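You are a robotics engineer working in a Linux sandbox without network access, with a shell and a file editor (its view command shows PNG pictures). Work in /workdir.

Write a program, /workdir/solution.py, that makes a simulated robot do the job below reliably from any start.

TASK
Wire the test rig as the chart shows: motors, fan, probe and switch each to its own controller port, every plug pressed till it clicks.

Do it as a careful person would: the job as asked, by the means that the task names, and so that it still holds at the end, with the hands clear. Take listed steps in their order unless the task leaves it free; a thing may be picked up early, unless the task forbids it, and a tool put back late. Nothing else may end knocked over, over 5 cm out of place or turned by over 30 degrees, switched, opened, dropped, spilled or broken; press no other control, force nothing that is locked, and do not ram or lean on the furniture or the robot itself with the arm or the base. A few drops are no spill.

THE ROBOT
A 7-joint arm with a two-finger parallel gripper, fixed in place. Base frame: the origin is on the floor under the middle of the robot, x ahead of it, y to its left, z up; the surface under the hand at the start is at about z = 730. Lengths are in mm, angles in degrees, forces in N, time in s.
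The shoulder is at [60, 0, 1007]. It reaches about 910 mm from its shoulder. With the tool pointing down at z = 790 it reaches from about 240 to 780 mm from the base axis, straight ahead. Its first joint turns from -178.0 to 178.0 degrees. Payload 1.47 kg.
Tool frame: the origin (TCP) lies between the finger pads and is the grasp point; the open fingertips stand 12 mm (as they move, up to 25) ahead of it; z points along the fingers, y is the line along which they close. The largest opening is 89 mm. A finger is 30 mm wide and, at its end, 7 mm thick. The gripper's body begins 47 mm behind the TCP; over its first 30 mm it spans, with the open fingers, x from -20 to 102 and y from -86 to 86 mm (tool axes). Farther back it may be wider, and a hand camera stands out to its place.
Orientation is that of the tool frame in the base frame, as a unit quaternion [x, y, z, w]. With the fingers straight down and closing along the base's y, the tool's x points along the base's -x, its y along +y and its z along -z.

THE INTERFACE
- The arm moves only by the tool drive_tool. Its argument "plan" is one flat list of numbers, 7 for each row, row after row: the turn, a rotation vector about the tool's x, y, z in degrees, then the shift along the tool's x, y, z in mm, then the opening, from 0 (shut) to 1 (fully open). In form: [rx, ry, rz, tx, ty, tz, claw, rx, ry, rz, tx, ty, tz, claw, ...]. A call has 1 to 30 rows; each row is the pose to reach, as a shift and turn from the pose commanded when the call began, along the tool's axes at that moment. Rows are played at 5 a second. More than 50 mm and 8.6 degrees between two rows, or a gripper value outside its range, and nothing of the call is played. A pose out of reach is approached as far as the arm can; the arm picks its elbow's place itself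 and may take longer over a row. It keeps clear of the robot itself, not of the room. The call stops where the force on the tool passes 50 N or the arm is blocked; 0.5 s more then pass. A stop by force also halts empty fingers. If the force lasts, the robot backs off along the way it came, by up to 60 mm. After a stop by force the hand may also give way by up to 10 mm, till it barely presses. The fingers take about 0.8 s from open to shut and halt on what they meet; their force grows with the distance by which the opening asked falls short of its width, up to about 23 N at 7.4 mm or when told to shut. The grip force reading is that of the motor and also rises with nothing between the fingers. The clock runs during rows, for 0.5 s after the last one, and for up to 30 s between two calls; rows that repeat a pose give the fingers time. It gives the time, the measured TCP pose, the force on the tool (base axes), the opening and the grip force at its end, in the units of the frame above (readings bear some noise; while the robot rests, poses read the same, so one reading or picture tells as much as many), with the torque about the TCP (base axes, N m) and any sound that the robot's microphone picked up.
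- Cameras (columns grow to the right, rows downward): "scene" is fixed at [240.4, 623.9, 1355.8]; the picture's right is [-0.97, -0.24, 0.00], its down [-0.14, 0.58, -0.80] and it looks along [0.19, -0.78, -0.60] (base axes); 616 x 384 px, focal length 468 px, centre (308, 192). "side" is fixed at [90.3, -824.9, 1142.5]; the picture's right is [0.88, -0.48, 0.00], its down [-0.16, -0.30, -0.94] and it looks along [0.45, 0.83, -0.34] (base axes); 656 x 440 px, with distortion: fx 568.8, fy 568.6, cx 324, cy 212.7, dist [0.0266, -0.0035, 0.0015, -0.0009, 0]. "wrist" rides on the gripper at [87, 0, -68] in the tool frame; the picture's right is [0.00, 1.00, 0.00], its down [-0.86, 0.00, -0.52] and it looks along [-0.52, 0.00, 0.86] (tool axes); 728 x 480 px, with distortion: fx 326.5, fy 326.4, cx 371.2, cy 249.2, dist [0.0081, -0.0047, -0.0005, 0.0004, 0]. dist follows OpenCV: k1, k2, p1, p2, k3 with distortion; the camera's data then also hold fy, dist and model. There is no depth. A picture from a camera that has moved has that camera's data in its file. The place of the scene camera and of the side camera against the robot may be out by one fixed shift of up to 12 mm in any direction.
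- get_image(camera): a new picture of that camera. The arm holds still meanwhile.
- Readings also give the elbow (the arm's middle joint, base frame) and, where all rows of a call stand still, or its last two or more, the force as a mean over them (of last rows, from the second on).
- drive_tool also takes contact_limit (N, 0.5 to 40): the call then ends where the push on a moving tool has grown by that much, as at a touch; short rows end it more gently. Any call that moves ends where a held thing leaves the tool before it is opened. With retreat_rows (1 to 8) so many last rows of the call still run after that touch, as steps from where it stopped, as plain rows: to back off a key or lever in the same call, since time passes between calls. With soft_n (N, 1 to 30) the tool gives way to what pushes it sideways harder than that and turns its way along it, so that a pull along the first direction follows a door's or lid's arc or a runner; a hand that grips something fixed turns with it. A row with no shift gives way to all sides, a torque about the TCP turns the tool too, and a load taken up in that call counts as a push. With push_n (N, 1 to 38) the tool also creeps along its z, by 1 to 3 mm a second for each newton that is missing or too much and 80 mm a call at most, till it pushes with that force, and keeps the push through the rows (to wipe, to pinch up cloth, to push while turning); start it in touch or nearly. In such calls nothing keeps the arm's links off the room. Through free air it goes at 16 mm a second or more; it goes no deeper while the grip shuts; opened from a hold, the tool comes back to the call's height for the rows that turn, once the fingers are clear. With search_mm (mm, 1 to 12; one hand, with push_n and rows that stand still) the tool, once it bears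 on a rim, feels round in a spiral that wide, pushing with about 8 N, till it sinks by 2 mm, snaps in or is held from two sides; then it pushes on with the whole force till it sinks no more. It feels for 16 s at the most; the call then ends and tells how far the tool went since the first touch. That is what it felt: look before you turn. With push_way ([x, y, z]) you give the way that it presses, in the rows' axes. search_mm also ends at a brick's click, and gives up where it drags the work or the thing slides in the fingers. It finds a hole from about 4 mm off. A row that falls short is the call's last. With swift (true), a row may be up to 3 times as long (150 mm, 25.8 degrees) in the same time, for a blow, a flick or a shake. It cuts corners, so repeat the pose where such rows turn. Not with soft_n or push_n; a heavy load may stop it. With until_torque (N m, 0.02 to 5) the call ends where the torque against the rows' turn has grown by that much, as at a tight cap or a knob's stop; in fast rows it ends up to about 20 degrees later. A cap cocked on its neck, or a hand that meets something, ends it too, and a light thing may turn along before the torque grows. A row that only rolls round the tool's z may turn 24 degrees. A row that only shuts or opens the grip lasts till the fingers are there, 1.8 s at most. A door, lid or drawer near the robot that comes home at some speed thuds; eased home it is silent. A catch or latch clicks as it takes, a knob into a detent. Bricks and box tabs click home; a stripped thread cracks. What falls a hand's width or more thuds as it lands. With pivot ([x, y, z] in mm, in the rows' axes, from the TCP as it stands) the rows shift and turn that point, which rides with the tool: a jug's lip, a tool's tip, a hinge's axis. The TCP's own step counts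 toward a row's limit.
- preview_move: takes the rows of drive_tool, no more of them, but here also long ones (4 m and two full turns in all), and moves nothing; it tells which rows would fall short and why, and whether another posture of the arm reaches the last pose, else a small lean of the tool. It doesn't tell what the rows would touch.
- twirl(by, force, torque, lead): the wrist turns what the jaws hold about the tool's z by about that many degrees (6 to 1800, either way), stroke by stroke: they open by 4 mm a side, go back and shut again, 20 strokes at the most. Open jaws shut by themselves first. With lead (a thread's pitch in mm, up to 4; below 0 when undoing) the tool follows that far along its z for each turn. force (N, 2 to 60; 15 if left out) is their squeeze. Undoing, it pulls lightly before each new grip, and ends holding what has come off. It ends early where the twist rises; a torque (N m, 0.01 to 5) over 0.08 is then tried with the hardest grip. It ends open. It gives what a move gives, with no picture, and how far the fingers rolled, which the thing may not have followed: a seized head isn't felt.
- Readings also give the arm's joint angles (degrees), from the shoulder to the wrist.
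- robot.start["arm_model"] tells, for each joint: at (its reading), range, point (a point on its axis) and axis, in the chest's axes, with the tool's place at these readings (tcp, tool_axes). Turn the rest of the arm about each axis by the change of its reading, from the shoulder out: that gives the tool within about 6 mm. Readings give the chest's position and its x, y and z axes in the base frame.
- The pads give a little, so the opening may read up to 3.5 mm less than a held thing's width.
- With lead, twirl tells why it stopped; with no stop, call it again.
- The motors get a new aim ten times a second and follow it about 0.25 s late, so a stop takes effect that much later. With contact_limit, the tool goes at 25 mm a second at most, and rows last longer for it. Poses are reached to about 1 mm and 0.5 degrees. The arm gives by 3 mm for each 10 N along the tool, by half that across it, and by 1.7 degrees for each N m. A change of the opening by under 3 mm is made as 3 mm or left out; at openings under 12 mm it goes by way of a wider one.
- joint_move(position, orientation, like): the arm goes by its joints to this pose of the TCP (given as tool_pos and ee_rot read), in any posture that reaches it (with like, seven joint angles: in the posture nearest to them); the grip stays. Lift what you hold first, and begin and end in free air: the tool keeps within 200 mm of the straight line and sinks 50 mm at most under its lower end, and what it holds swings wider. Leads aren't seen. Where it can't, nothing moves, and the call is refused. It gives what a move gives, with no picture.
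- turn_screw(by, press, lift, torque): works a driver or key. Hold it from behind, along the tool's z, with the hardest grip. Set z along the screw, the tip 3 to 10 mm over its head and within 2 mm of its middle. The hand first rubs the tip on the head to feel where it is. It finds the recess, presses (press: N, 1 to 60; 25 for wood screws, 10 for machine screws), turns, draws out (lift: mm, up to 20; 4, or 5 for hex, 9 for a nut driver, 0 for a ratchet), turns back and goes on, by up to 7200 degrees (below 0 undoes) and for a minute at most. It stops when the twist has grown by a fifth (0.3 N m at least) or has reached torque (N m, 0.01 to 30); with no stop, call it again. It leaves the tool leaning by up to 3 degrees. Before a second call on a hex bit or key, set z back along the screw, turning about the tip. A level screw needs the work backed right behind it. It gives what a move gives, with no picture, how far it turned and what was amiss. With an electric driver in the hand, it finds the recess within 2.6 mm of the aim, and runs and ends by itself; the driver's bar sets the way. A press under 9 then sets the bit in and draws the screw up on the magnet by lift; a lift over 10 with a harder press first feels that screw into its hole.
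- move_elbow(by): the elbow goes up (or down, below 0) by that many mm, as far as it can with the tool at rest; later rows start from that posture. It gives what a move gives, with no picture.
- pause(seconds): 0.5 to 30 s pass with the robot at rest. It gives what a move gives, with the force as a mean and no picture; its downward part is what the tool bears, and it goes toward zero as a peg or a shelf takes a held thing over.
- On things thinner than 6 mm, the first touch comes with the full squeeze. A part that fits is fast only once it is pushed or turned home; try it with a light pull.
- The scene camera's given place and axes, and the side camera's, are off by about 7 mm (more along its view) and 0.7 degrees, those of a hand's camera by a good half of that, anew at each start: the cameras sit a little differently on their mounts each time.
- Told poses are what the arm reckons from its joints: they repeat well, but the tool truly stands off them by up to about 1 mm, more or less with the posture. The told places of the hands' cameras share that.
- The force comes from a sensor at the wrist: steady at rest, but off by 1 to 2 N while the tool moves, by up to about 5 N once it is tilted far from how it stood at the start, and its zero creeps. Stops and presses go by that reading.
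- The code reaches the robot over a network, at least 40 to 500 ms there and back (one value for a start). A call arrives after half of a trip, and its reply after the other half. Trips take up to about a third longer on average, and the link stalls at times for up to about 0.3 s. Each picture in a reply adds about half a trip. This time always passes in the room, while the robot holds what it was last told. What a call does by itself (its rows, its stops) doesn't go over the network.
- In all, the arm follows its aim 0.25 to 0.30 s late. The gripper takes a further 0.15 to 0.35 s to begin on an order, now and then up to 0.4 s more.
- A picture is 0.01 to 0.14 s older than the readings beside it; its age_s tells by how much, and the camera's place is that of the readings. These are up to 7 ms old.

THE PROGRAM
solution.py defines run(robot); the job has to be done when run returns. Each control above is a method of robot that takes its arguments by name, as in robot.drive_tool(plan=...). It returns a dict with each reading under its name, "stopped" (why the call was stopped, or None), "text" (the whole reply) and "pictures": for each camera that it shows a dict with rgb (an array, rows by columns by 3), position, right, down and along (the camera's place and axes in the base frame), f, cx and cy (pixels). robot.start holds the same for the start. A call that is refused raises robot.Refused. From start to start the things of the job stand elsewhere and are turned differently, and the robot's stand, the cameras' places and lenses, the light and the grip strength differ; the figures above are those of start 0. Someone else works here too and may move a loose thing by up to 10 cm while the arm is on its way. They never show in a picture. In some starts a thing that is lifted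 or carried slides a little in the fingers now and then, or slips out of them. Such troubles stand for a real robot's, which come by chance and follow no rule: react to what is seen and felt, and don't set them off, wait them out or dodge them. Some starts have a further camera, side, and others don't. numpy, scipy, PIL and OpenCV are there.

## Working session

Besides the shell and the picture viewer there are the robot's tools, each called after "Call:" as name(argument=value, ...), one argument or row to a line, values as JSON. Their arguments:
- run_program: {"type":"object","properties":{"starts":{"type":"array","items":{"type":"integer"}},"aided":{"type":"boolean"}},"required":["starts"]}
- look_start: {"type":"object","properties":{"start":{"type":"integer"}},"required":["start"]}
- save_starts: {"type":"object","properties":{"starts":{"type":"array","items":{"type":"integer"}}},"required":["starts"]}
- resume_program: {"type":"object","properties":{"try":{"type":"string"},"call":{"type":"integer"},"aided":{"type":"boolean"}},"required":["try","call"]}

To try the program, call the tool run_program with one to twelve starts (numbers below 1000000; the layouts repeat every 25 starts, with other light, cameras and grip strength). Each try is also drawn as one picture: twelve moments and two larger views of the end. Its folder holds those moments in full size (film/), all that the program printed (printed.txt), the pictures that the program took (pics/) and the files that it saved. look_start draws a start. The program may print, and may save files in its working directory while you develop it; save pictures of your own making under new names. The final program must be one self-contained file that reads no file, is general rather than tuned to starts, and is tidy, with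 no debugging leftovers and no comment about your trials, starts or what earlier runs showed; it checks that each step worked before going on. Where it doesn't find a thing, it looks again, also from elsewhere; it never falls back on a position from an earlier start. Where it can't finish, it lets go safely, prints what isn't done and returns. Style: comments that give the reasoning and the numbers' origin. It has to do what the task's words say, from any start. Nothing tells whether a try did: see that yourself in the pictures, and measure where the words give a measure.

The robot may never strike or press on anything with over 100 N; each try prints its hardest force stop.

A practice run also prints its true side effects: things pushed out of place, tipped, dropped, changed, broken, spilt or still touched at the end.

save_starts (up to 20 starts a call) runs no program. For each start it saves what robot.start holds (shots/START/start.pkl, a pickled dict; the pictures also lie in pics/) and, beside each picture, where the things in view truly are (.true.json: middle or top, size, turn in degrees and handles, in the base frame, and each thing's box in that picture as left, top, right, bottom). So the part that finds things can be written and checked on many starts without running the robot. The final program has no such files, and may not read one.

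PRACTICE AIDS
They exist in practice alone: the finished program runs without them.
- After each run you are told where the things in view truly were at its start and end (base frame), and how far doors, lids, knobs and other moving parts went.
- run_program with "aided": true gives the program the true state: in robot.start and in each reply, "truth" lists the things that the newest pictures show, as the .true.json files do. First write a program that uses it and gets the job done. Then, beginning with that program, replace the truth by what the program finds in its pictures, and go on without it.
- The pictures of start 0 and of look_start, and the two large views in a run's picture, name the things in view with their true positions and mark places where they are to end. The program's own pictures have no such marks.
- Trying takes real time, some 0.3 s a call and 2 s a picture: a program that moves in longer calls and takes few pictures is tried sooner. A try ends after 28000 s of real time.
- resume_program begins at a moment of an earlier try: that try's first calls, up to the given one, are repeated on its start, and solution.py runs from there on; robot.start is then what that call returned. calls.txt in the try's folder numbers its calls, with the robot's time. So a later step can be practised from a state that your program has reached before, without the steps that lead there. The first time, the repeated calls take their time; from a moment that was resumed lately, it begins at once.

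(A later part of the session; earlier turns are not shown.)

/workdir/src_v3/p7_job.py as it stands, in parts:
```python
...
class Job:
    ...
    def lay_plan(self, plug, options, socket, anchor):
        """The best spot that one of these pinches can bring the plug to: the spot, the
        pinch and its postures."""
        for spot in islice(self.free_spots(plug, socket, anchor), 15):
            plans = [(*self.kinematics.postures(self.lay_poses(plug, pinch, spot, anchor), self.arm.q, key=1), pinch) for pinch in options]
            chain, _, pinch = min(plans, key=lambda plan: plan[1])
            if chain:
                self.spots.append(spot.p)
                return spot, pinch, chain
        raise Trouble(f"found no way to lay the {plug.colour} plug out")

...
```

```bash
cd /workdir && for s in 13 14 15 16 17 18 19 20 21 22 23 24; do echo "== $s: $(python ev.py 21 $s | sed -e 's/found no way to lay/NOWAY/g' | cut -c1-1900)"; done
```

```text
== 13: HEIGHT | 60 p14 PICK blu y-92 [-131 -281 4] port | OK | 179 p26 LAY blu y111 d3 [-104 186 4] -> -128 [-185 -318 5] | 259 p31 PICK blu y-129 r1 [-183 -320 4] dev | OK | END | 379 p43 PICK yel y-75 d-1 [-63 -290 4] port | OK | 504 p55 !! NOWAY yellow out+++ | 881 p108 LAY yel y91 d-1 r1 [-155 128 4] along -3 op 30 -> -107 [-87 -342 5] | 971 p113 PICK yel y-109 r1 [-87 -348 4] dev | OK | COOLING | 1100 p125 !! NOWAY red out | 1169 p133 LAY red y-89 d-1 [-211 -221 4] -> -115 [-186 -267 5] | 1222 p138 PICK red y-110 r1 [-185 -270 4] port | OK | 1339 p149 !! NOWAY red out+++++ | 1797 p228 !! a was not seen | 1886 p243 !! NOWAY red out++ | EXTRUDER | 2090 p281 LAY bla y89 [-157 234 3] -> 91 [-109 242 5] | 2142 p286 PICK bla y88 [-109 243 3] port | OK | 2247 p298 LAY bla y-101 d-2 r1 [-180 -193 4] -> -123 [-165 -243 5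] | 2306 p303 PICK bla y-118 r1 [-171 -259 4] dev | OK | 2415 p312 SEEN 0 aaaa 7
== 14: HEIGHT | 63 p14 PICK blu y-94 r1 [-110 -278 3] port | OK | 173 p26 LAY blu y116 d1 r2 [-111 185 4] -> -128 [-185 -318 5] | 251 p31 PICK blu y-129 r3 [-184 -319 3] dev | OK | END | 364 p43 PICK yel y-84 d-2 r1 [-138 -207 3] port | OK | 463 p52 SEEN 0 aaaaaadl 3 | 485 p55 !! NOWAY yellow out | 524 p60 SEEN 0 aaaaaadl 3 | 544 p63 !! NOWAY yellow out+ | 715 p90 SEEN 2 aaaaaaal 3 | 754 p93 !! NOWAY yellow out | 834 p105 SEEN 3 aaaaaadl 3 | 874 p108 !! NOWAY yellow out | 942 p120 SEEN 4 aaaaaadl 3 | 979 p123 !! NOWAY yellow out | 1040 p135 SEEN 5 aaaaaadl 3 | 1074 p138 !! NOWAY yellow out | 1128 p150 SEEN 6 aaaaaaal 3 | 1153 p153 !! NOWAY yellow out+ | 1281 p180 SEEN 8 aaaaaadl 3 | 1306 p183 !! NOWAY yellow out | COOLING | 1357 p191 LAY red y-91 d-1 [-232 -272 4] -> -81 [-191 -317 5] | 1410 p196 PICK red y-82 d1 [-190 -318 5] port | OK | 1543 p208 !! NOWAY red out+++++ | 1998 p288 !! a was not seen | 2083 p303 !! NOWAY red out++ | EXTRUDER | 2276 p341 LAY bla y-75 d-2 [-183 -249 4] -> -85 [-210 -317 5]
== 15: HEIGHT | 56 p14 PICK blu y-93 d-1 r-1 [-124 -283 4] port | OK | 156 p26 LAY blu y95 d1 r2 [-79 139 3] -> -128 [-185 -318 5] | 231 p31 PICK blu y-130 d1 r-1 [-201 -326 3] dev | 252 p34 !! blue does not show between fingers | 270 p37 LAY blu y-130 d1 r1 [-203 -329 4] along -3 op 30 -> -116 [-126 -342 5] | 278 p38 !! blue is no longer where it was | 314 p50 SEEN 1 aaaaaaddll 1 | 314 p50 !! a was not seen | 369 p62 SEEN 2 aaaaaaddll 1 | 369 p62 !! a was not seen | 434 p74 SEEN 3 aaaaaaddll 1 | 434 p74 !! a was not seen | 496 p86 SEEN 4 aaaaaaddll 1 | 496 p86 !! a was not seen+ | 623 p110 SEEN 6 aaaaaaddll 1 | 623 p110 !! a was not seen | 689 p122 SEEN 7 aaaaaaddll 1 | 689 p122 !! a was not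 seen | END | 758 p130 PICK yel y-77 d1 r-1 [-46 -349 3] port | OK | 866 p142 PICK yel y-59 d4 r-11 [-117 -246 5] dev | 1059 p146  insertion False (0, -1.3) 3 | 1080 p146 !! yellow did not go in | 1105 p149 PICK yel y-177 d-3 r18 [-88 -255 4] dev | 1166 p153 !! something lies under fingers beside yellow | 1181 p156 LAY yel y-159 d8 r77 [-76 -255 8] along 15 op 30 -> -107 [-87 -342 5] | 1202 p158 w9.9 | 1241 p161 PICK yel y-109 d-4 r-54 [-92 -367 7] dev | OK | HOOKED [671. -70.3 868.7] [0.2 1.4 1.9] | COOLING | 1389 p173 LAY red y89 d1 r1 [-210 260 3] -> 76 [-112 242 5] | 1441 p178 PICK red y67 d-1 r1 [-111 244 3] port | OK | 1542 p190 LAY red y175 d-15 r2 [-236 -155 2] along 9 op 30 -> -126 [-185 -268 5] | 1604 p195 PICK red y-153 d3 r2 [-186 -270 3] dev | OK | EXTRUDER | 1718 p207 PICK bla y-98 d1 r1 [-218 -248 3] port | OK | 1839 p220 PICK bla y159 d3 r1 [-181 202 3] dev | OK | GANTRY | 1953 p232 LAY bla y169 r2 [-49 -283 4] -> -172 [-82 -349 5] | 2008 p237 PICK bla y-174 [-82 -349 4] port | OK | 2111 p249 LAY bla y-153 d15 r-9 [-51 -183 6] along 15 op 30 -> -119 [-146 -218 5] | 2174 p254 PICK bla y-148 d-2 r4 [-152 -226 3] dev | OK | BED | 2283 p266 LAY bla y148 d1 r1 [42 259 4] -> 16
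== 16: HEIGHT | 53 p14 LAY blu y-99 d-1 [-148 -264 3] -> -101 [-168 -342 5] | 96 p19 PICK blu y-103 d2 [-167 -342 3] port | OK | 183 p31 PICK blu y81 d1 r-1 [-97 72 4] dev | OK | 276 p40 SEEN 0 aaaaaddll 2 | END | 286 p43 LAY yel y-85 r-2 [-107 -282 4] -> -97 [-149 -292 5] | 330 p48 PICK yel y-98 d-3 r-2 [-148 -293 3] port | OK | 412 p57 SEEN 0 aaaaaddl 3 | 428 p60 LAY yel y143 d3 r1 [-150 166 5] -> -107 [-87 -342 5] | 448 p62 w4.7 | 500 p65 !! yellow does not show from near | 542 p73 PICK yel y-125 r-13 [-37 -372 6] dev | 574 p76 !! yellow cannot reach its socket in this grip | 596 p79 LAY yel y-126 r-13 [-36 -372 6] along -3 op 30 -> -116 [-106 -267 5] | 661 p84 PICK yel y-114 d15 r-5 [-108 -270 5] dev | 740 p88  insertion False (-1.5, 0) 1 | 757 p88 !! yellow did not go in | 773 p91 PICK yel y-156 r-22 [-116 -263 6] dev | OK | COOLING | 884 p103 LAY red y-85 d-3 [-187 -285 2] -> -78 [-151 -342 5] | 931 p108 PICK red y-78 d-1 r-1 [-150 -344 4] port | OK | 1034 p119 !! NOWAY red out++++++ | 1448 p208 SEEN 6 aaaaaadl 5 | 1471 p210 !! NOWAY red out++ | EXTRUDER | 1640 p246 LAY bla y-148 r-1 [72 -250 4] -> -147 [-63 -345 5] | 1692 p251 PICK bla y-146 r-1 [-62 -346 4] port | OK | 1780 p263 LAY bla y-116 d4 r-64 [19 -181 13] -> -111 [-107 -267 5] | 1798 p265 w10.1 | 1837 p268 PICK bla y-157 d2 r-11 [-101 -229 5] dev | 1898 p273 !! got no good grip on black | 1911 p276 LAY bla y-157 d-9 r-22 [-82 -222 9] -> -128 [-185 -218 5] | 1929 p278 w17.2 | 1964 p281 LAY bla y-173 d2 [-179 -212 4] -> -102 [-68 -292 5] | 2015 p286 LAY bla y-47 d1 r-2 [-59 -276 4] -> 132 [-204 244 5] | 2088 p291 LAY bla y78 d-8 r-11 [-199 231 5] -> 119 [-126 243 5] | 2146 p296 LAY bla y25 d-1 r-10 [-57 211 5] -> 143 [-203 170 5] | 2207 p301 !! NOWAY black out++
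== 17: HEIGHT | 53 p14 PICK blu y101 d2 r-1 [-98 186 4] port | OK | 148 p26 PICK blu y-151 d3 r-89 [-91 -277 5] dev | OK | END | 244 p38 PICK yel y85 r-1 [-87 190 3] port | OK | 348 p50 PICK yel y-164 d-1 r2 [-129 -260 3] dev | OK | COOLING | 454 p62 LAY red y-80 r-1 [-160 -300 4] -> -108 [-207 -342 5] | 501 p67 PICK red y-108 [-207 -343 3] port | OK | 605 p78 !! NOWAY red out+++++++++ | EXTRUDER | 1352 p205 LAY bla y99 r-1 [-220 234 4] -> 114 [-166 242 5] | 1408 p210 LAY bla y96 r1 [-166 250 4] -> 83 [-70 242 5] | 1458 p215 PICK bla y69 d3 [-69 246 4] port | OK | 1569 p226 !! NOWAY black out+++++++++ | COOLING | 2188 p353 PICK red y-110 d2 r1 [-127 -13 4] dev | 2232 p356 POP | 2235 p356 POP | OK | 2334 p369 SEEN 1 aaaaad 5
== 18: HEIGHT | 50 p14 PICK blu y-89 d-7 r-2 [-88 -289 4] port | OK | 152 p26 LAY blu y125 d3 r2 [-124 172 4] -> -128 [-185 -318 5] | 220 p31 PICK blu y-127 d6 [-183 -317 5] dev | OK | END | 311 p43 PICK yel y96 d1 r3 [-170 240 5] port | OK | 418 p55 LAY yel y-111 d1 r-90 [-128 -224 7] -> -127 [-185 -293 5] | 439 p57 w9.9 | 474 p60 LAY yel y-107 d2 r90 [-192 -294 6] -> -107 [-87 -342 5] | 492 p62 w9.9 | 528 p65 LAY yel y-85 d2 r-87 [-93 -346 7] -> 119 [-146 218 5] | 548 p67 w9.9 | 602 p70 PICK yel y106 d5 r60 [-150 215 9] dev | OK | COOLING | 704 p82 PICK red y-89 d4 r1 [-199 -239 5] port | OK | 802 p94 PICK red y118 d5 [-211 182 4] dev | OK | EXTRUDER | 910 p106 PICK bla y-87 d1 r-1 [-135 -284 4] port | OK | 1003 p118 PICK bla y170 d1 r2 [-184 169 4] dev | OK | GANTRY | 1098 p130 LAY bla y170 d3 r2 [49 -298 4] -> -147 [-63 -345 5] | 1149 p135 LAY bla y-168 d3 [-67 -342 5] -> -171 [-162 -348 5] | 1197 p140 PICK bla y-178 r1 [-163 -346 4] port | OK | 1287 p152 LAY bla y-117 d22 r89 [-9 -182 9] -> -119 [-146 -218 5] | 1306 p154 w9.9 | 1343 p157 PICK bla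 y-149 d-5 [-158 -209 4] dev | OK | BED | 1436 p169 LAY bla y176 d1 r3 [28 260 4] -> 179 [-162 249 5] | 1485 p174 LAY bla y-154 d1 r-15 [-164 250 6] -> -115 [-86 132 5] | 1530 p179 PICK bla y-105 r-2 [-85 132 3] port | OK | 1622 p191 LAY bla y156 d21 r1 [-36 184 6] along -24 op 30 -> -118 [-146 -192 5] | 1639 p193 w3.1 | 1689 p196 PICK bla y-107 d2 r10 [-133 -231 6] dev | OK | SEEN 0 12
== 19: HEIGHT | 59 p14 LAY blu y58 r-4 [-22 147 16] -> 92 [-129 192 5] | 116 p19 PICK blu y91 d1 [-130 193 5] port | OK | 230 p32 PICK blu y-81 d1 r-66 [-104 -226 8] dev | OK | 329 p41 SEEN 0 aaaaaaddl 2 | END | 343 p44 PICK yel y97 d1 [-100 257 5] port | OK | 440 p53 !! a was not seen | 497 p65 SEEN 1 aaaaaadd 3 | 497 p65 !! a was not seen | 560 p77 SEEN 2 aaaaaadd 3 | 560 p77 !! a was not seen | 649 p89 SEEN 3 aaaaaadd 3 | 649 p89 !! a was not seen | 754 p104 LAY yel y106 d-8 r85 [-20 -71 33] along 18 op 30 -> -118 [-146 -318 5] | 770 p105 !! yellow is no longer where it was | 855 p120 LAY yel y5 d-27 r82 [7 -73 66] along 3 op 30 -> -103 [-68 -342 5] | 884 p122 w2.7 | 885 p122 !! a lead has snagged | 942 p134 SEEN 4 aaaaaadd 3 | 942 p134 !! a was not seen | 1008 p146 SEEN 5 aaaaaaad 3 | 1008 p146 !! a was not seen | 1083 p158 SEEN 6 aaaaaadd 3 | 1083 p158 !! a was not seen | 1147 p170 SEEN 7 aaaaaadd 3 | 1147 p170 !! a was not seen | COOLING | 1199 p178 !! NOWAY red out | 1245 p186 LAY red y-88 [-216 -210 4] -> -74 [-152 -267 5] | 1295 p191 PICK red y-75 d1 [-153 -267 4] port | OK | 1398 p200 !! a was not seen | 1450 p212 SEEN 1 aaaaaad 4 | 1474 p215 !! NOWAY red out | 1534 p227 SEEN 1 aaaaaad 4 | 1561 p230 !! NOWAY red out+ | 1708 p257 SEEN 3 aaaaaad 4 | 1737 p260 !! NOWAY red out | 1798 p272 SEEN 4 aaaaaad 4 | 1828 p275 !! NOWAY red out+ | 1956 p302 SEEN 6 aaaaaad 4 | 1978 p305 !! NOWAY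 red out+ | 2100 p332 !! a was not seen | EXTRUDER | 2151 p340 PICK bla y-86 d-1 [-204 -269 4] port | OK | 2265 p352 PICK bla y151 d1 r1 [-208 167 5] dev | OK | 2360 p361 SEEN 0 aaaal 6
== 20: HEIGHT | 53 p14 PICK blu y94 r-1 [-91 182 3] port | OK | 149 p26 PICK blu y-144 d1 r-71 [-64 -283 7] dev | OK | END | 270 p38 LAY yel y87 d1 r-1 [-127 228 4] -> 119 [-186 243 5] | 322 p43 PICK yel y115 d9 r-6 [-184 243 5] port | OK | 441 p55 PICK yel y-105 r-1 [-146 -190 3] dev | 463 p57 !! something lies under fingers beside yellow | 481 p60 LAY yel y176 d-2 [-145 -205 4] along -3 op 30 -> -118 [-146 -318 5] | 539 p65 PICK yel y-143 r-1 [-158 -326 4] dev | OK | COOLING | 650 p77 LAY red y93 d-1 [-222 219 4] -> 114 [-186 242 5] | 701 p82 PICK red y107 d7 r1 [-181 244 5] port | OK | 830 p94 !! NOWAY red out+++++++++ | EXTRUDER | 1553 p230 LAY bla y-84 d-1 [-157 -249 4] -> -103 [-168 -317 5] | 1604 p235 PICK bla y-103 [-167 -317 3] port | 1662 p239 !! black did not go in | 1684 p242 LAY bla y-93 d37 [-166 -318 9] along -15 op 24 -> -94 [-69 -342 5] | 1736 p247 LAY bla y-72 d31 [-71 -338 9] -> 92 [-129 17 5] | 1800 p252 !! NOWAY black out+++++ | GANTRY | 2151 p321 !! NOWAY black out+++
== 21: HEIGHT | 51 p14 PICK blu y-87 d1 r-5 [-61 -255 4] port | FORCE STOP | OK | 154 p26 LAY blu y118 d11 r1 [-106 176 6] -> -128 [-185 -318 5] | 237 p31 PICK blu y-133 d2 r-1 [-191 -333 6] dev | OK | END | 340 p43 PICK yel y99 d-1 r3 [-161 266 4] port | OK | 443 p55 LAY yel y-101 d8 r3 [-84 -208 6] -> -118 [-146 -318 5] | 503 p60 PICK yel y-101 d-6 r-11 [-150 -339 7] dev | OK | COOLING | 633 p72 !! NOWAY red out | 699 p80 LAY red y88 r1 [-215 192 4] -> 83 [-191 242 5] | 749 p85 PICK red y83 [-191 242 4] port | OK | 862 p97 !! NOWAY red out++ | 1052 p132 SEEN 2 aaaaaaad 5 | 1087 p135 !! NOWAY red out+++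 | 1346 p192 SEEN 6 aaaaaadl 5 | 1367 p195 !! NOWAY red out++ | EXTRUDER | 1550 p233 PICK bla y-90 d-1 r1 [-158 -252 5] port | OK | 1670 p245 PICK bla y159 d1 r25 [-178 204 6] dev | 1713 p247 !! fingers did not shut on black's sides | 1732 p250 LAY bla y158 d2 r24 [-178 205 7] -> -123 [-165 -243 5] | 1752 p252 w16.8 | 1805 p255 PICK bla y-113 d1 r6 [-172 -268 5] dev | OK | GANTRY | 1920 p267 LAY bla y-176 r1 [117 -240 4] -> -163 [-82 -347 5] | 1981 p272 PICK bla y-162 [-81 -348 4] port | OK | 2083 p284 LAY bla y-148 d15 r-79 [-66 -158 9] along 12 op 30 -> -119 [-146 -218 5] | 2102 p286 w10.0 | 2140 p289 PICK bla y-132 d-2 r-7 [-188 -198 4] dev | OK | BED | 2242 p301 LAY bla y-180 r2 [117 262 4] -> -178 [-102 250 5] | 2302 p306 LAY bla y-155 d2 [-100 247 5] -> -165 [-202 252 5]
== 22: HEIGHT | 54 p14 PICK blu y-101 d3 [-110 -277 4] port | OK | 151 p26 LAY blu y117 d2 [-113 182 4] -> -128 [-185 -318 5] | 222 p31 PICK blu y-127 d1 [-185 -317 3] dev | OK | END | 323 p43 PICK yel y-101 d1 r2 [-176 -152 4] port | 348 p46 !! arm met something on its way | 386 p54 PICK yel y87 d1 r-9 [-122 256 4] port | 457 p58  insertion False (-1.5, 0) 1 | 471 p58 !! yellow did not go in | 489 p61 PICK yel y138 d-2 r12 [-128 228 6] port | OK | 600 p73 LAY yel y-138 d-2 r-86 [-200 -191 6] along 15 op 30 -> -127 [-185 -293 5] | 620 p75 w9.9 | 657 p78 PICK yel y-102 d1 r-16 [-206 -294 8] dev | OK | COOLING | 799 p90 PICK red y-91 d1 r-1 [-206 -170 4] port | OK | 900 p102 PICK red y151 r2 [-152 214 4] dev | OK | EXTRUDER | 1010 p114 PICK bla y107 d1 [-174 83 4] port | OK | 1116 p126 PICK bla y-124 d1 [-44 -299 4] dev | OK | GANTRY | 1218 p138 LAY bla y-176 d-1 [106 -252 4] -> -165 [-122 -348 5] | 1278 p143 LAY bla y-166 [-121 -347 4] -> -170 [-202 -348 5] | 1321 p148 PICK bla y-168 d-2 [-201 -348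 3] port | OK | 1417 p161 LAY bla y-20 d2 r-1 [58 -182 4] along -24 op 30 -> -119 [-146 -218 5] | 1435 p163 w0.0 | 1435 p163 !! fingers missed black | 1453 p166 LAY bla y-19 d1 r-1 [58 -183 4] along -30 op 30 -> -102 [-68 -267 5] | 1472 p168 w2.6 | 1480 p168 POP | 1480 p168 !! a lead has snagged | 1540 p183 LAY bla y-20 d2 r-3 [57 -183 5] along -27 op 30 -> -133 [-204 -169 5] | 1559 p185 w0.3 | 1559 p185 !! fingers missed black | 1579 p188 LAY bla y-20 d3 r-3 [58 -182 5] along -36 op 30 -> 136 [-204 244 5] | 1599 p190 w2.6 | 1626 p190 POP | 1655 p193 !! black does not show from near+ | 1747 p220 SEEN 2 aall 7 | 1747 p220 !! a was not seen | 1817 p235 !! black does not show from near++ | GANTRY | 1980 p273 !! black does not show from near | 2015 p281 LAY bla y-20 d1 r-1 [58 -183 4] along -30 op 30 -> -119 [-146 -218 5] | 2033 p283 w0.0 | 2033 p283 !! fingers missed black | 2053 p286 
== 23: HEIGHT | 51 p14 PICK blu y-91 d-1 r-1 [-87 -260 3] port | OK | 148 p26 LAY blu y115 d4 [-106 194 5] -> -116 [-126 -342 5] | 201 p28 !! blue slipped from fingers | 235 p36 PICK blu y-111 d-1 r1 [-137 -369 3] dev | OK | END | 336 p48 LAY yel y-111 d10 r-9 [-223 -219 5] -> -98 [-128 -242 5] | 386 p53 PICK yel y-98 r1 [-128 -241 4] port | OK | 499 p65 LAY yel y137 r2 [-157 191 4] -> 116 [-126 217 5] | 555 p70 PICK yel y140 d2 r2 [-133 227 4] dev | OK | COOLING | 675 p82 LAY red y86 d-1 r1 [-178 250 4] -> 102 [-128 242 5] | 726 p87 LAY red y88 r-1 [-127 246 4] -> 87 [-70 242 5] | 775 p92 PICK red y78 r-1 [-69 244 4] port | OK | 898 p104 !! NOWAY red out+++++++++ | EXTRUDER | 1689 p240 LAY bla y-86 d-1 [-168 -319 3] -> -105 [-127 -317 5] | 1744 p245 LAY bla y-88 r-1 [-127 -322 4] -> -111 [-207 -317 5] | 1792 p250 PICK bla y-112 d-1 r-1 [-207 -318 4] port | OK | 1890 p262 PICK bla y117 r-90 [-158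 135 7] dev | OK | GANTRY | 1998 p274 LAY bla y-163 d-2 r1 [19 -295 4] -> -159 [-82 -347 5] | 2051 p279 PICK bla y-160 d-2 r1 [-82 -347 4] port | 2072 p282 !! black cannot reach its socket in this grip | 2090 p285 LAY bla y-160 [-83 -346 4] along -3 op 30 -> -150 [-163 -346 5] | 2138 p290 LAY bla y-166 d-1 [-164 -343 3] -> 111 [-127 92 5] | 2224 p295 LAY bla y116 d1 r-64 [-111 80 8] -> 109 [-127 192 5] | 2244 p297 w10.1 | 2273 p300 PICK bla y99 d-2 r1 [-119 193 4] port | OK
== 24: HEIGHT | 47 p14 LAY blu y94 d-1 r-1 [-88 128 4] -> 93 [-89 192 5] | 89 p19 PICK blu y92 d1 [-89 191 4] port | OK | 183 p31 PICK blu y-146 d5 r-88 [-68 -282 6] dev |  WIPE [-11. 0.] |  WIPE [0. 9.] | 243 p35  insertion False (0, 0) 0 | 259 p35 !! blue did not go in | 279 p38 LAY blu y-157 d-4 r-78 [-74 -284 8] along -3 op 30 -> -122 [-165 -343 5] | 296 p40 w10.1 | 331 p43 PICK blu y-150 d7 [-184 -320 4] dev | OK | END | 428 p55 LAY yel y92 d1 r-2 [-131 174 4] -> 109 [-187 167 5] | 472 p60 LAY yel y105 r-2 [-187 170 4] -> 84 [-110 242 5] | 518 p65 LAY yel y81 d10 r-2 [-110 241 4] -> 119 [-186 243 5] | 571 p70 PICK yel y114 d2 r-6 [-185 246 4] port | FORCE STOP | 711 p74  insertion False (3, 0) 3 | 726 p74 !! yellow did not go in | 744 p77 LAY yel y134 d2 r19 [-181 235 6] -> -98 [-88 -217 5] | 763 p79 w16.8 | 806 p82 PICK yel y-152 d12 r23 [-79 -198 8] port | 829 p84 !! fingers did not shut on yellow's sides | 846 p87 LAY yel y-150 d10 r22 [-79 -199 8] along 3 op 30 -> -125 [-65 -318 5] | 866 p89 w16.4 | 894 p92 LAY yel y-138 d-9 r12 [-65 -310 6] -> -146 [-163 -345 5] | 913 p94 w14.8 | 943 p97 !! yellow does not show from near | 961 p102 SEEN 0 aaaaaddll 2 | 976 p105 LAY yel y-165 d3 r24 [-162 -329 8] -> 104 [-128 -7 5] | 999 p107 w17.2 | COOLING | 1039 p110 LAY red y-84 d3 r-1 [-188 -271 4] -> -108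 [-67 -342 5] | 1090 p115 LAY red y-84 d1 r-1 [-65 -354 5] -> 102 [-128 42 5] | 1153 p120 LAY red y119 d6 r-89 [-109 36 6] -> 112 [-127 142 5] | 1173 p122 w10.1 | 1201 p125 LAY red y120 d1 r86 [-126 141 7] -> 123 [-185 218 5] | 1220 p127 w10.1 | 1247 p130 PICK red y137 d-5 r90 [-185 220 6] port | OK | 1342 p139 SEEN 0 aaaaaall 3 | 1342 p139 !! a was not seen | 1398 p154 !! red does not show from near+ | 1508 p184 !! NOWAY red out+ | 1644 p214 !! red does not show from near | 1697 p229 !! NOWAY red out+ | 1817 p256 SEEN 7 aaaaaall 3 | 1817 p256 !! a was not seen | 1890 p271 !! 
```

```bash
cd /workdir && for a in "23 1950" "21 2200" "18 1400" "15 2240"; do set -- $a; echo "== $1"; awk -v T=$2 '/^   t[0-9]/{t=substr($1,2)+0} t>T && /^(SEEN|  plug|LAY|SEATED|  INSPECT)/{print t, $0}' runs/021_start$1/log.txt | sed -E 's/<(\w+) \[[^]]*\]/\1/; s/ +/ /g; s/\.[0-9]+//g' | cut -c1-80 | head -16; done; cat tmp/sh.py tmp/mont.py
```

```text
== 23
1958 SEATED (122, 140, 62) 90
1984 SEEN 0 aaaad 7
1984 plug black y-179 d-0 r-2 s1> [ 15 271 4] 2
1984 plug black y-163 d-0 r2 s0> [ 19. -295 4] 2
1984 plug black y-179 d-1 r-1 s1> [ 16. 227 4] 2
1984 plug black y-163 d-2 r2 s1> [ 6. -253 4. ] 2
1984 plug red y113 d1 r2 s0> [-125 -16. 5] 5
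1998 INSPECT black y-163 d-2 r1 s0> [ 19 -295 4] 3 moved [ 0 -0 -0]
1998 LAY black y-163 d-2 r1 s0> [ 19 -295 4] along 0 op 30 -> -159 [ -82 -347 5.
2051 INSPECT black y-160 d-2 r1 s0> [ -82 -347 4. ] 3 moved [-0 0 -1. ]
2090 INSPECT black y-160 d0 r0 s0> [ -83 -346 4] 3 moved [-0 0 0]
2090 LAY black y-160 d0 r0 s0> [ -83 -346 4] along -3 op 30 -> -150 [-163 -346. 
2138 INSPECT black y-166 d-1 r0 s0> [-164 -343 3] 3 moved [-1 2 -1]
2138 LAY black y-166 d-1 r0 s0> [-164 -343 3] along 0 op 30 -> 111 [-127 92 5. ]
2224 INSPECT black y116 d1 r-64 s0> [-111 80 8] 3 moved [ 15 -12 3]
2224 LAY black y116 d1 r-64 s0> [-111 80 8] along 0 op 30 -> 109 [-127 192 5. ]
== 21
2228 SEEN 0 aad 9
2228 plug black y180 d2 r-0 s1> [117 262 4. ] 2
2228 plug black y-180 d0 r0 s0> [117 218 4] 2
2228 plug red y-117 d11 r90 s0> [-129 -89 8] 5
2242 INSPECT black y-180 d-0 r2 s0> [117 262 4] 3 moved [-0 -0. 0]
2242 LAY black y-180 d-0 r2 s0> [117 262 4] along 0 op 30 -> -178 [-102. 250 5. 
2302 INSPECT black y-155 d2 r0 s0> [-100 247 5. ] 3 moved [ 1 -3 -0. ]
2302 LAY black y-155 d2 r0 s0> [-100 247 5. ] along 0 op 30 -> -165 [-202 252 5.
== 18
1423 SEEN 0 aa 10
1423 plug black y176 d-3 r2 s1> [ 28 260 4] 2
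1423 plug black y176 d1 r2 s1> [ 25 216 5. ] 2
1436 INSPECT black y176 d1 r3 s0> [ 28 260 4] 3 moved [ 0 0. -0]
1436 LAY black y176 d1 r3 s0> [ 28 260 4] along 0 op 30 -> 179 [-162. 249 5. ]
1485 INSPECT black y-154 d1 r-15 s0> [-164 250. 6] 3 moved [-2 0 1]
1485 LAY black y-154 d1 r-15 s0> [-164 250. 6] along 0 op 30 -> -115 [-86 132 5.
1530 INSPECT black y-105 d-0 r-2 s1> [-85 132 3] 3 moved [ 1 0 -1]
1579 SEATED (0, 80, 40) 180
1608 SEEN 0 a 11
1608 plug black y155 d20 r0 s0> [-36 184 6] 3
1622 INSPECT black y156 d21 r1 s1> [-36 184 6] 3 moved [ 0 -0. -0]
1622 LAY black y156 d21 r1 s1> [-36 184 6] along -24 op 30 -> -118 [-146 -192 5.
1689 INSPECT black y-107 d2 r10 s0> [-133 -231 6] 3 moved [ 13. -38 1]
1742 SEATED (122, 28, 62) 180
1768 SEEN 0 12
== 15
2268 SEEN 0 aau 9
2268 plug black y148 d-0 r-0 s0> [ 18 221 5] 2
2268 plug black y148 d0 r0 s0> [ 41 259. 5] 2
2268 plug blue y-102 d10 r89 s0> [ 130 -274 6] 2
2283 INSPECT black y148 d1 r1 s0> [ 42. 259. 4] 3 moved [ 0 -0 -1. ]
2283 LAY black y148 d1 r1 s0> [ 42. 259. 4] along 0 op 30 -> 162 [-82 247 5. ]
import sys,pickle,cv2,numpy as np
from mont import mont
run=int(sys.argv[1]); L=[]
for a in sys.argv[2:]:
    s,n=map(int,a.split(':'))
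    im=pickle.load(open(f'/workdir/runs/{run:03d}_start{s}/v{n:03d}.pkl','rb'))['rgb'].copy(); cv2.putText(im,a,(5,20),0,.7,(255,0,255),2); L.append(im)
mont(L,'/workdir/tmp/a.png',cols=2)
import sys,numpy as np
from PIL import Image, ImageDraw
def mont(files,out,cols=3,scale=1,labels=None):
    ims=[Image.open(f).convert('RGB') if isinstance(f,str) else Image.fromarray(f) for f in files]
    w=max(i.width for i in ims);h=max(i.height for i in ims)
    rows=(len(ims)+cols-1)//cols
    M=Image.new('RGB',(w*cols,h*rows))
    for k,i in enumerate(ims):
        if labels: ImageDraw.Draw(i).text((3,3),str(labels[k]),fill=(255,255,0))
        M.paste(i,(k%cols*w,k//cols*h))
    if scale!=1: M=M.resize((int(M.width*scale),int(M.height*scale)),Image.LANCZOS)
    M.save(out)
```

```bash
cd /workdir/tmp && python sh.py 21 18:171 18:176 21:303 23:287 23:292 18:185
```

```text
(no output)
```

View /workdir/tmp/a.png

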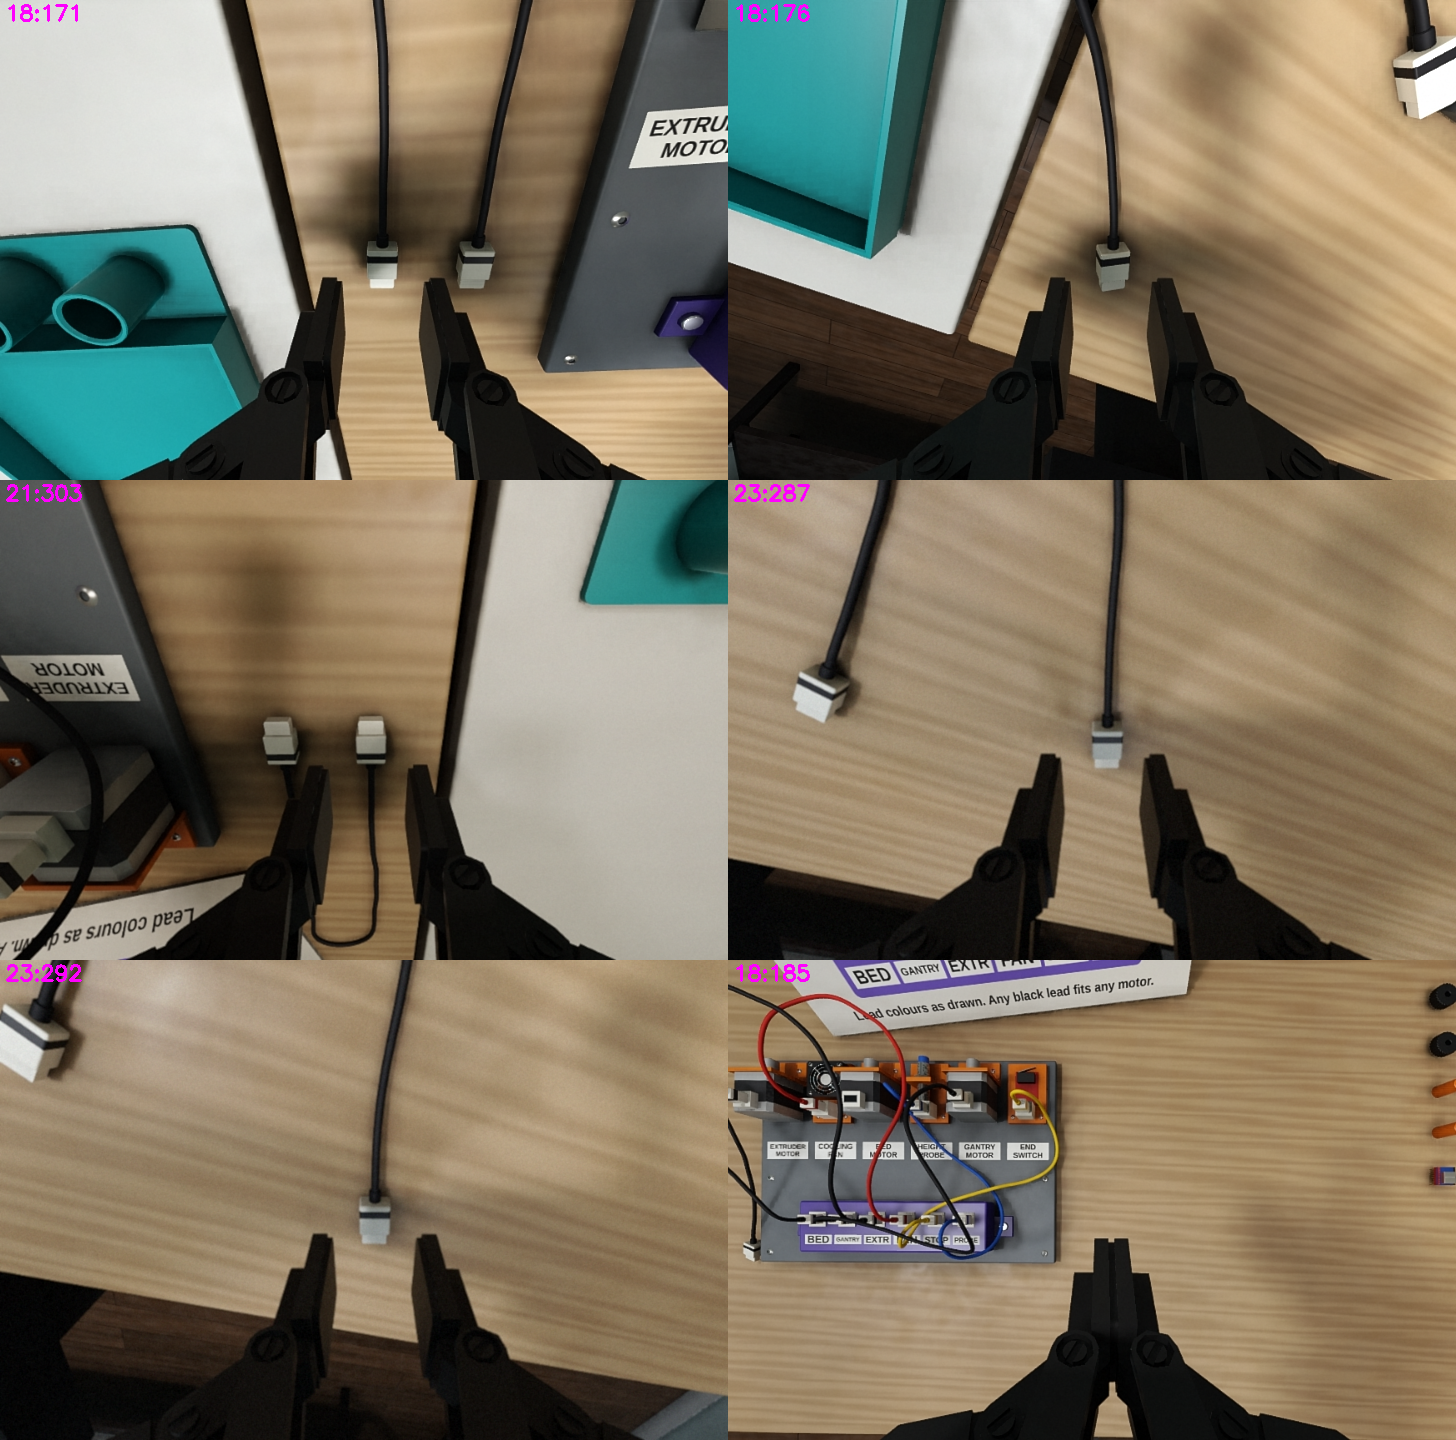

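```bash
cd /workdir/tmp && ls ../runs/021_start23/v*.pkl | tail -2; python sh.py 21 23:294 23:295 23:299 23:300 18:178 18:187
```

```text
../runs/021_start23/v308.pkl
../runs/021_start23/v309.pkl
```

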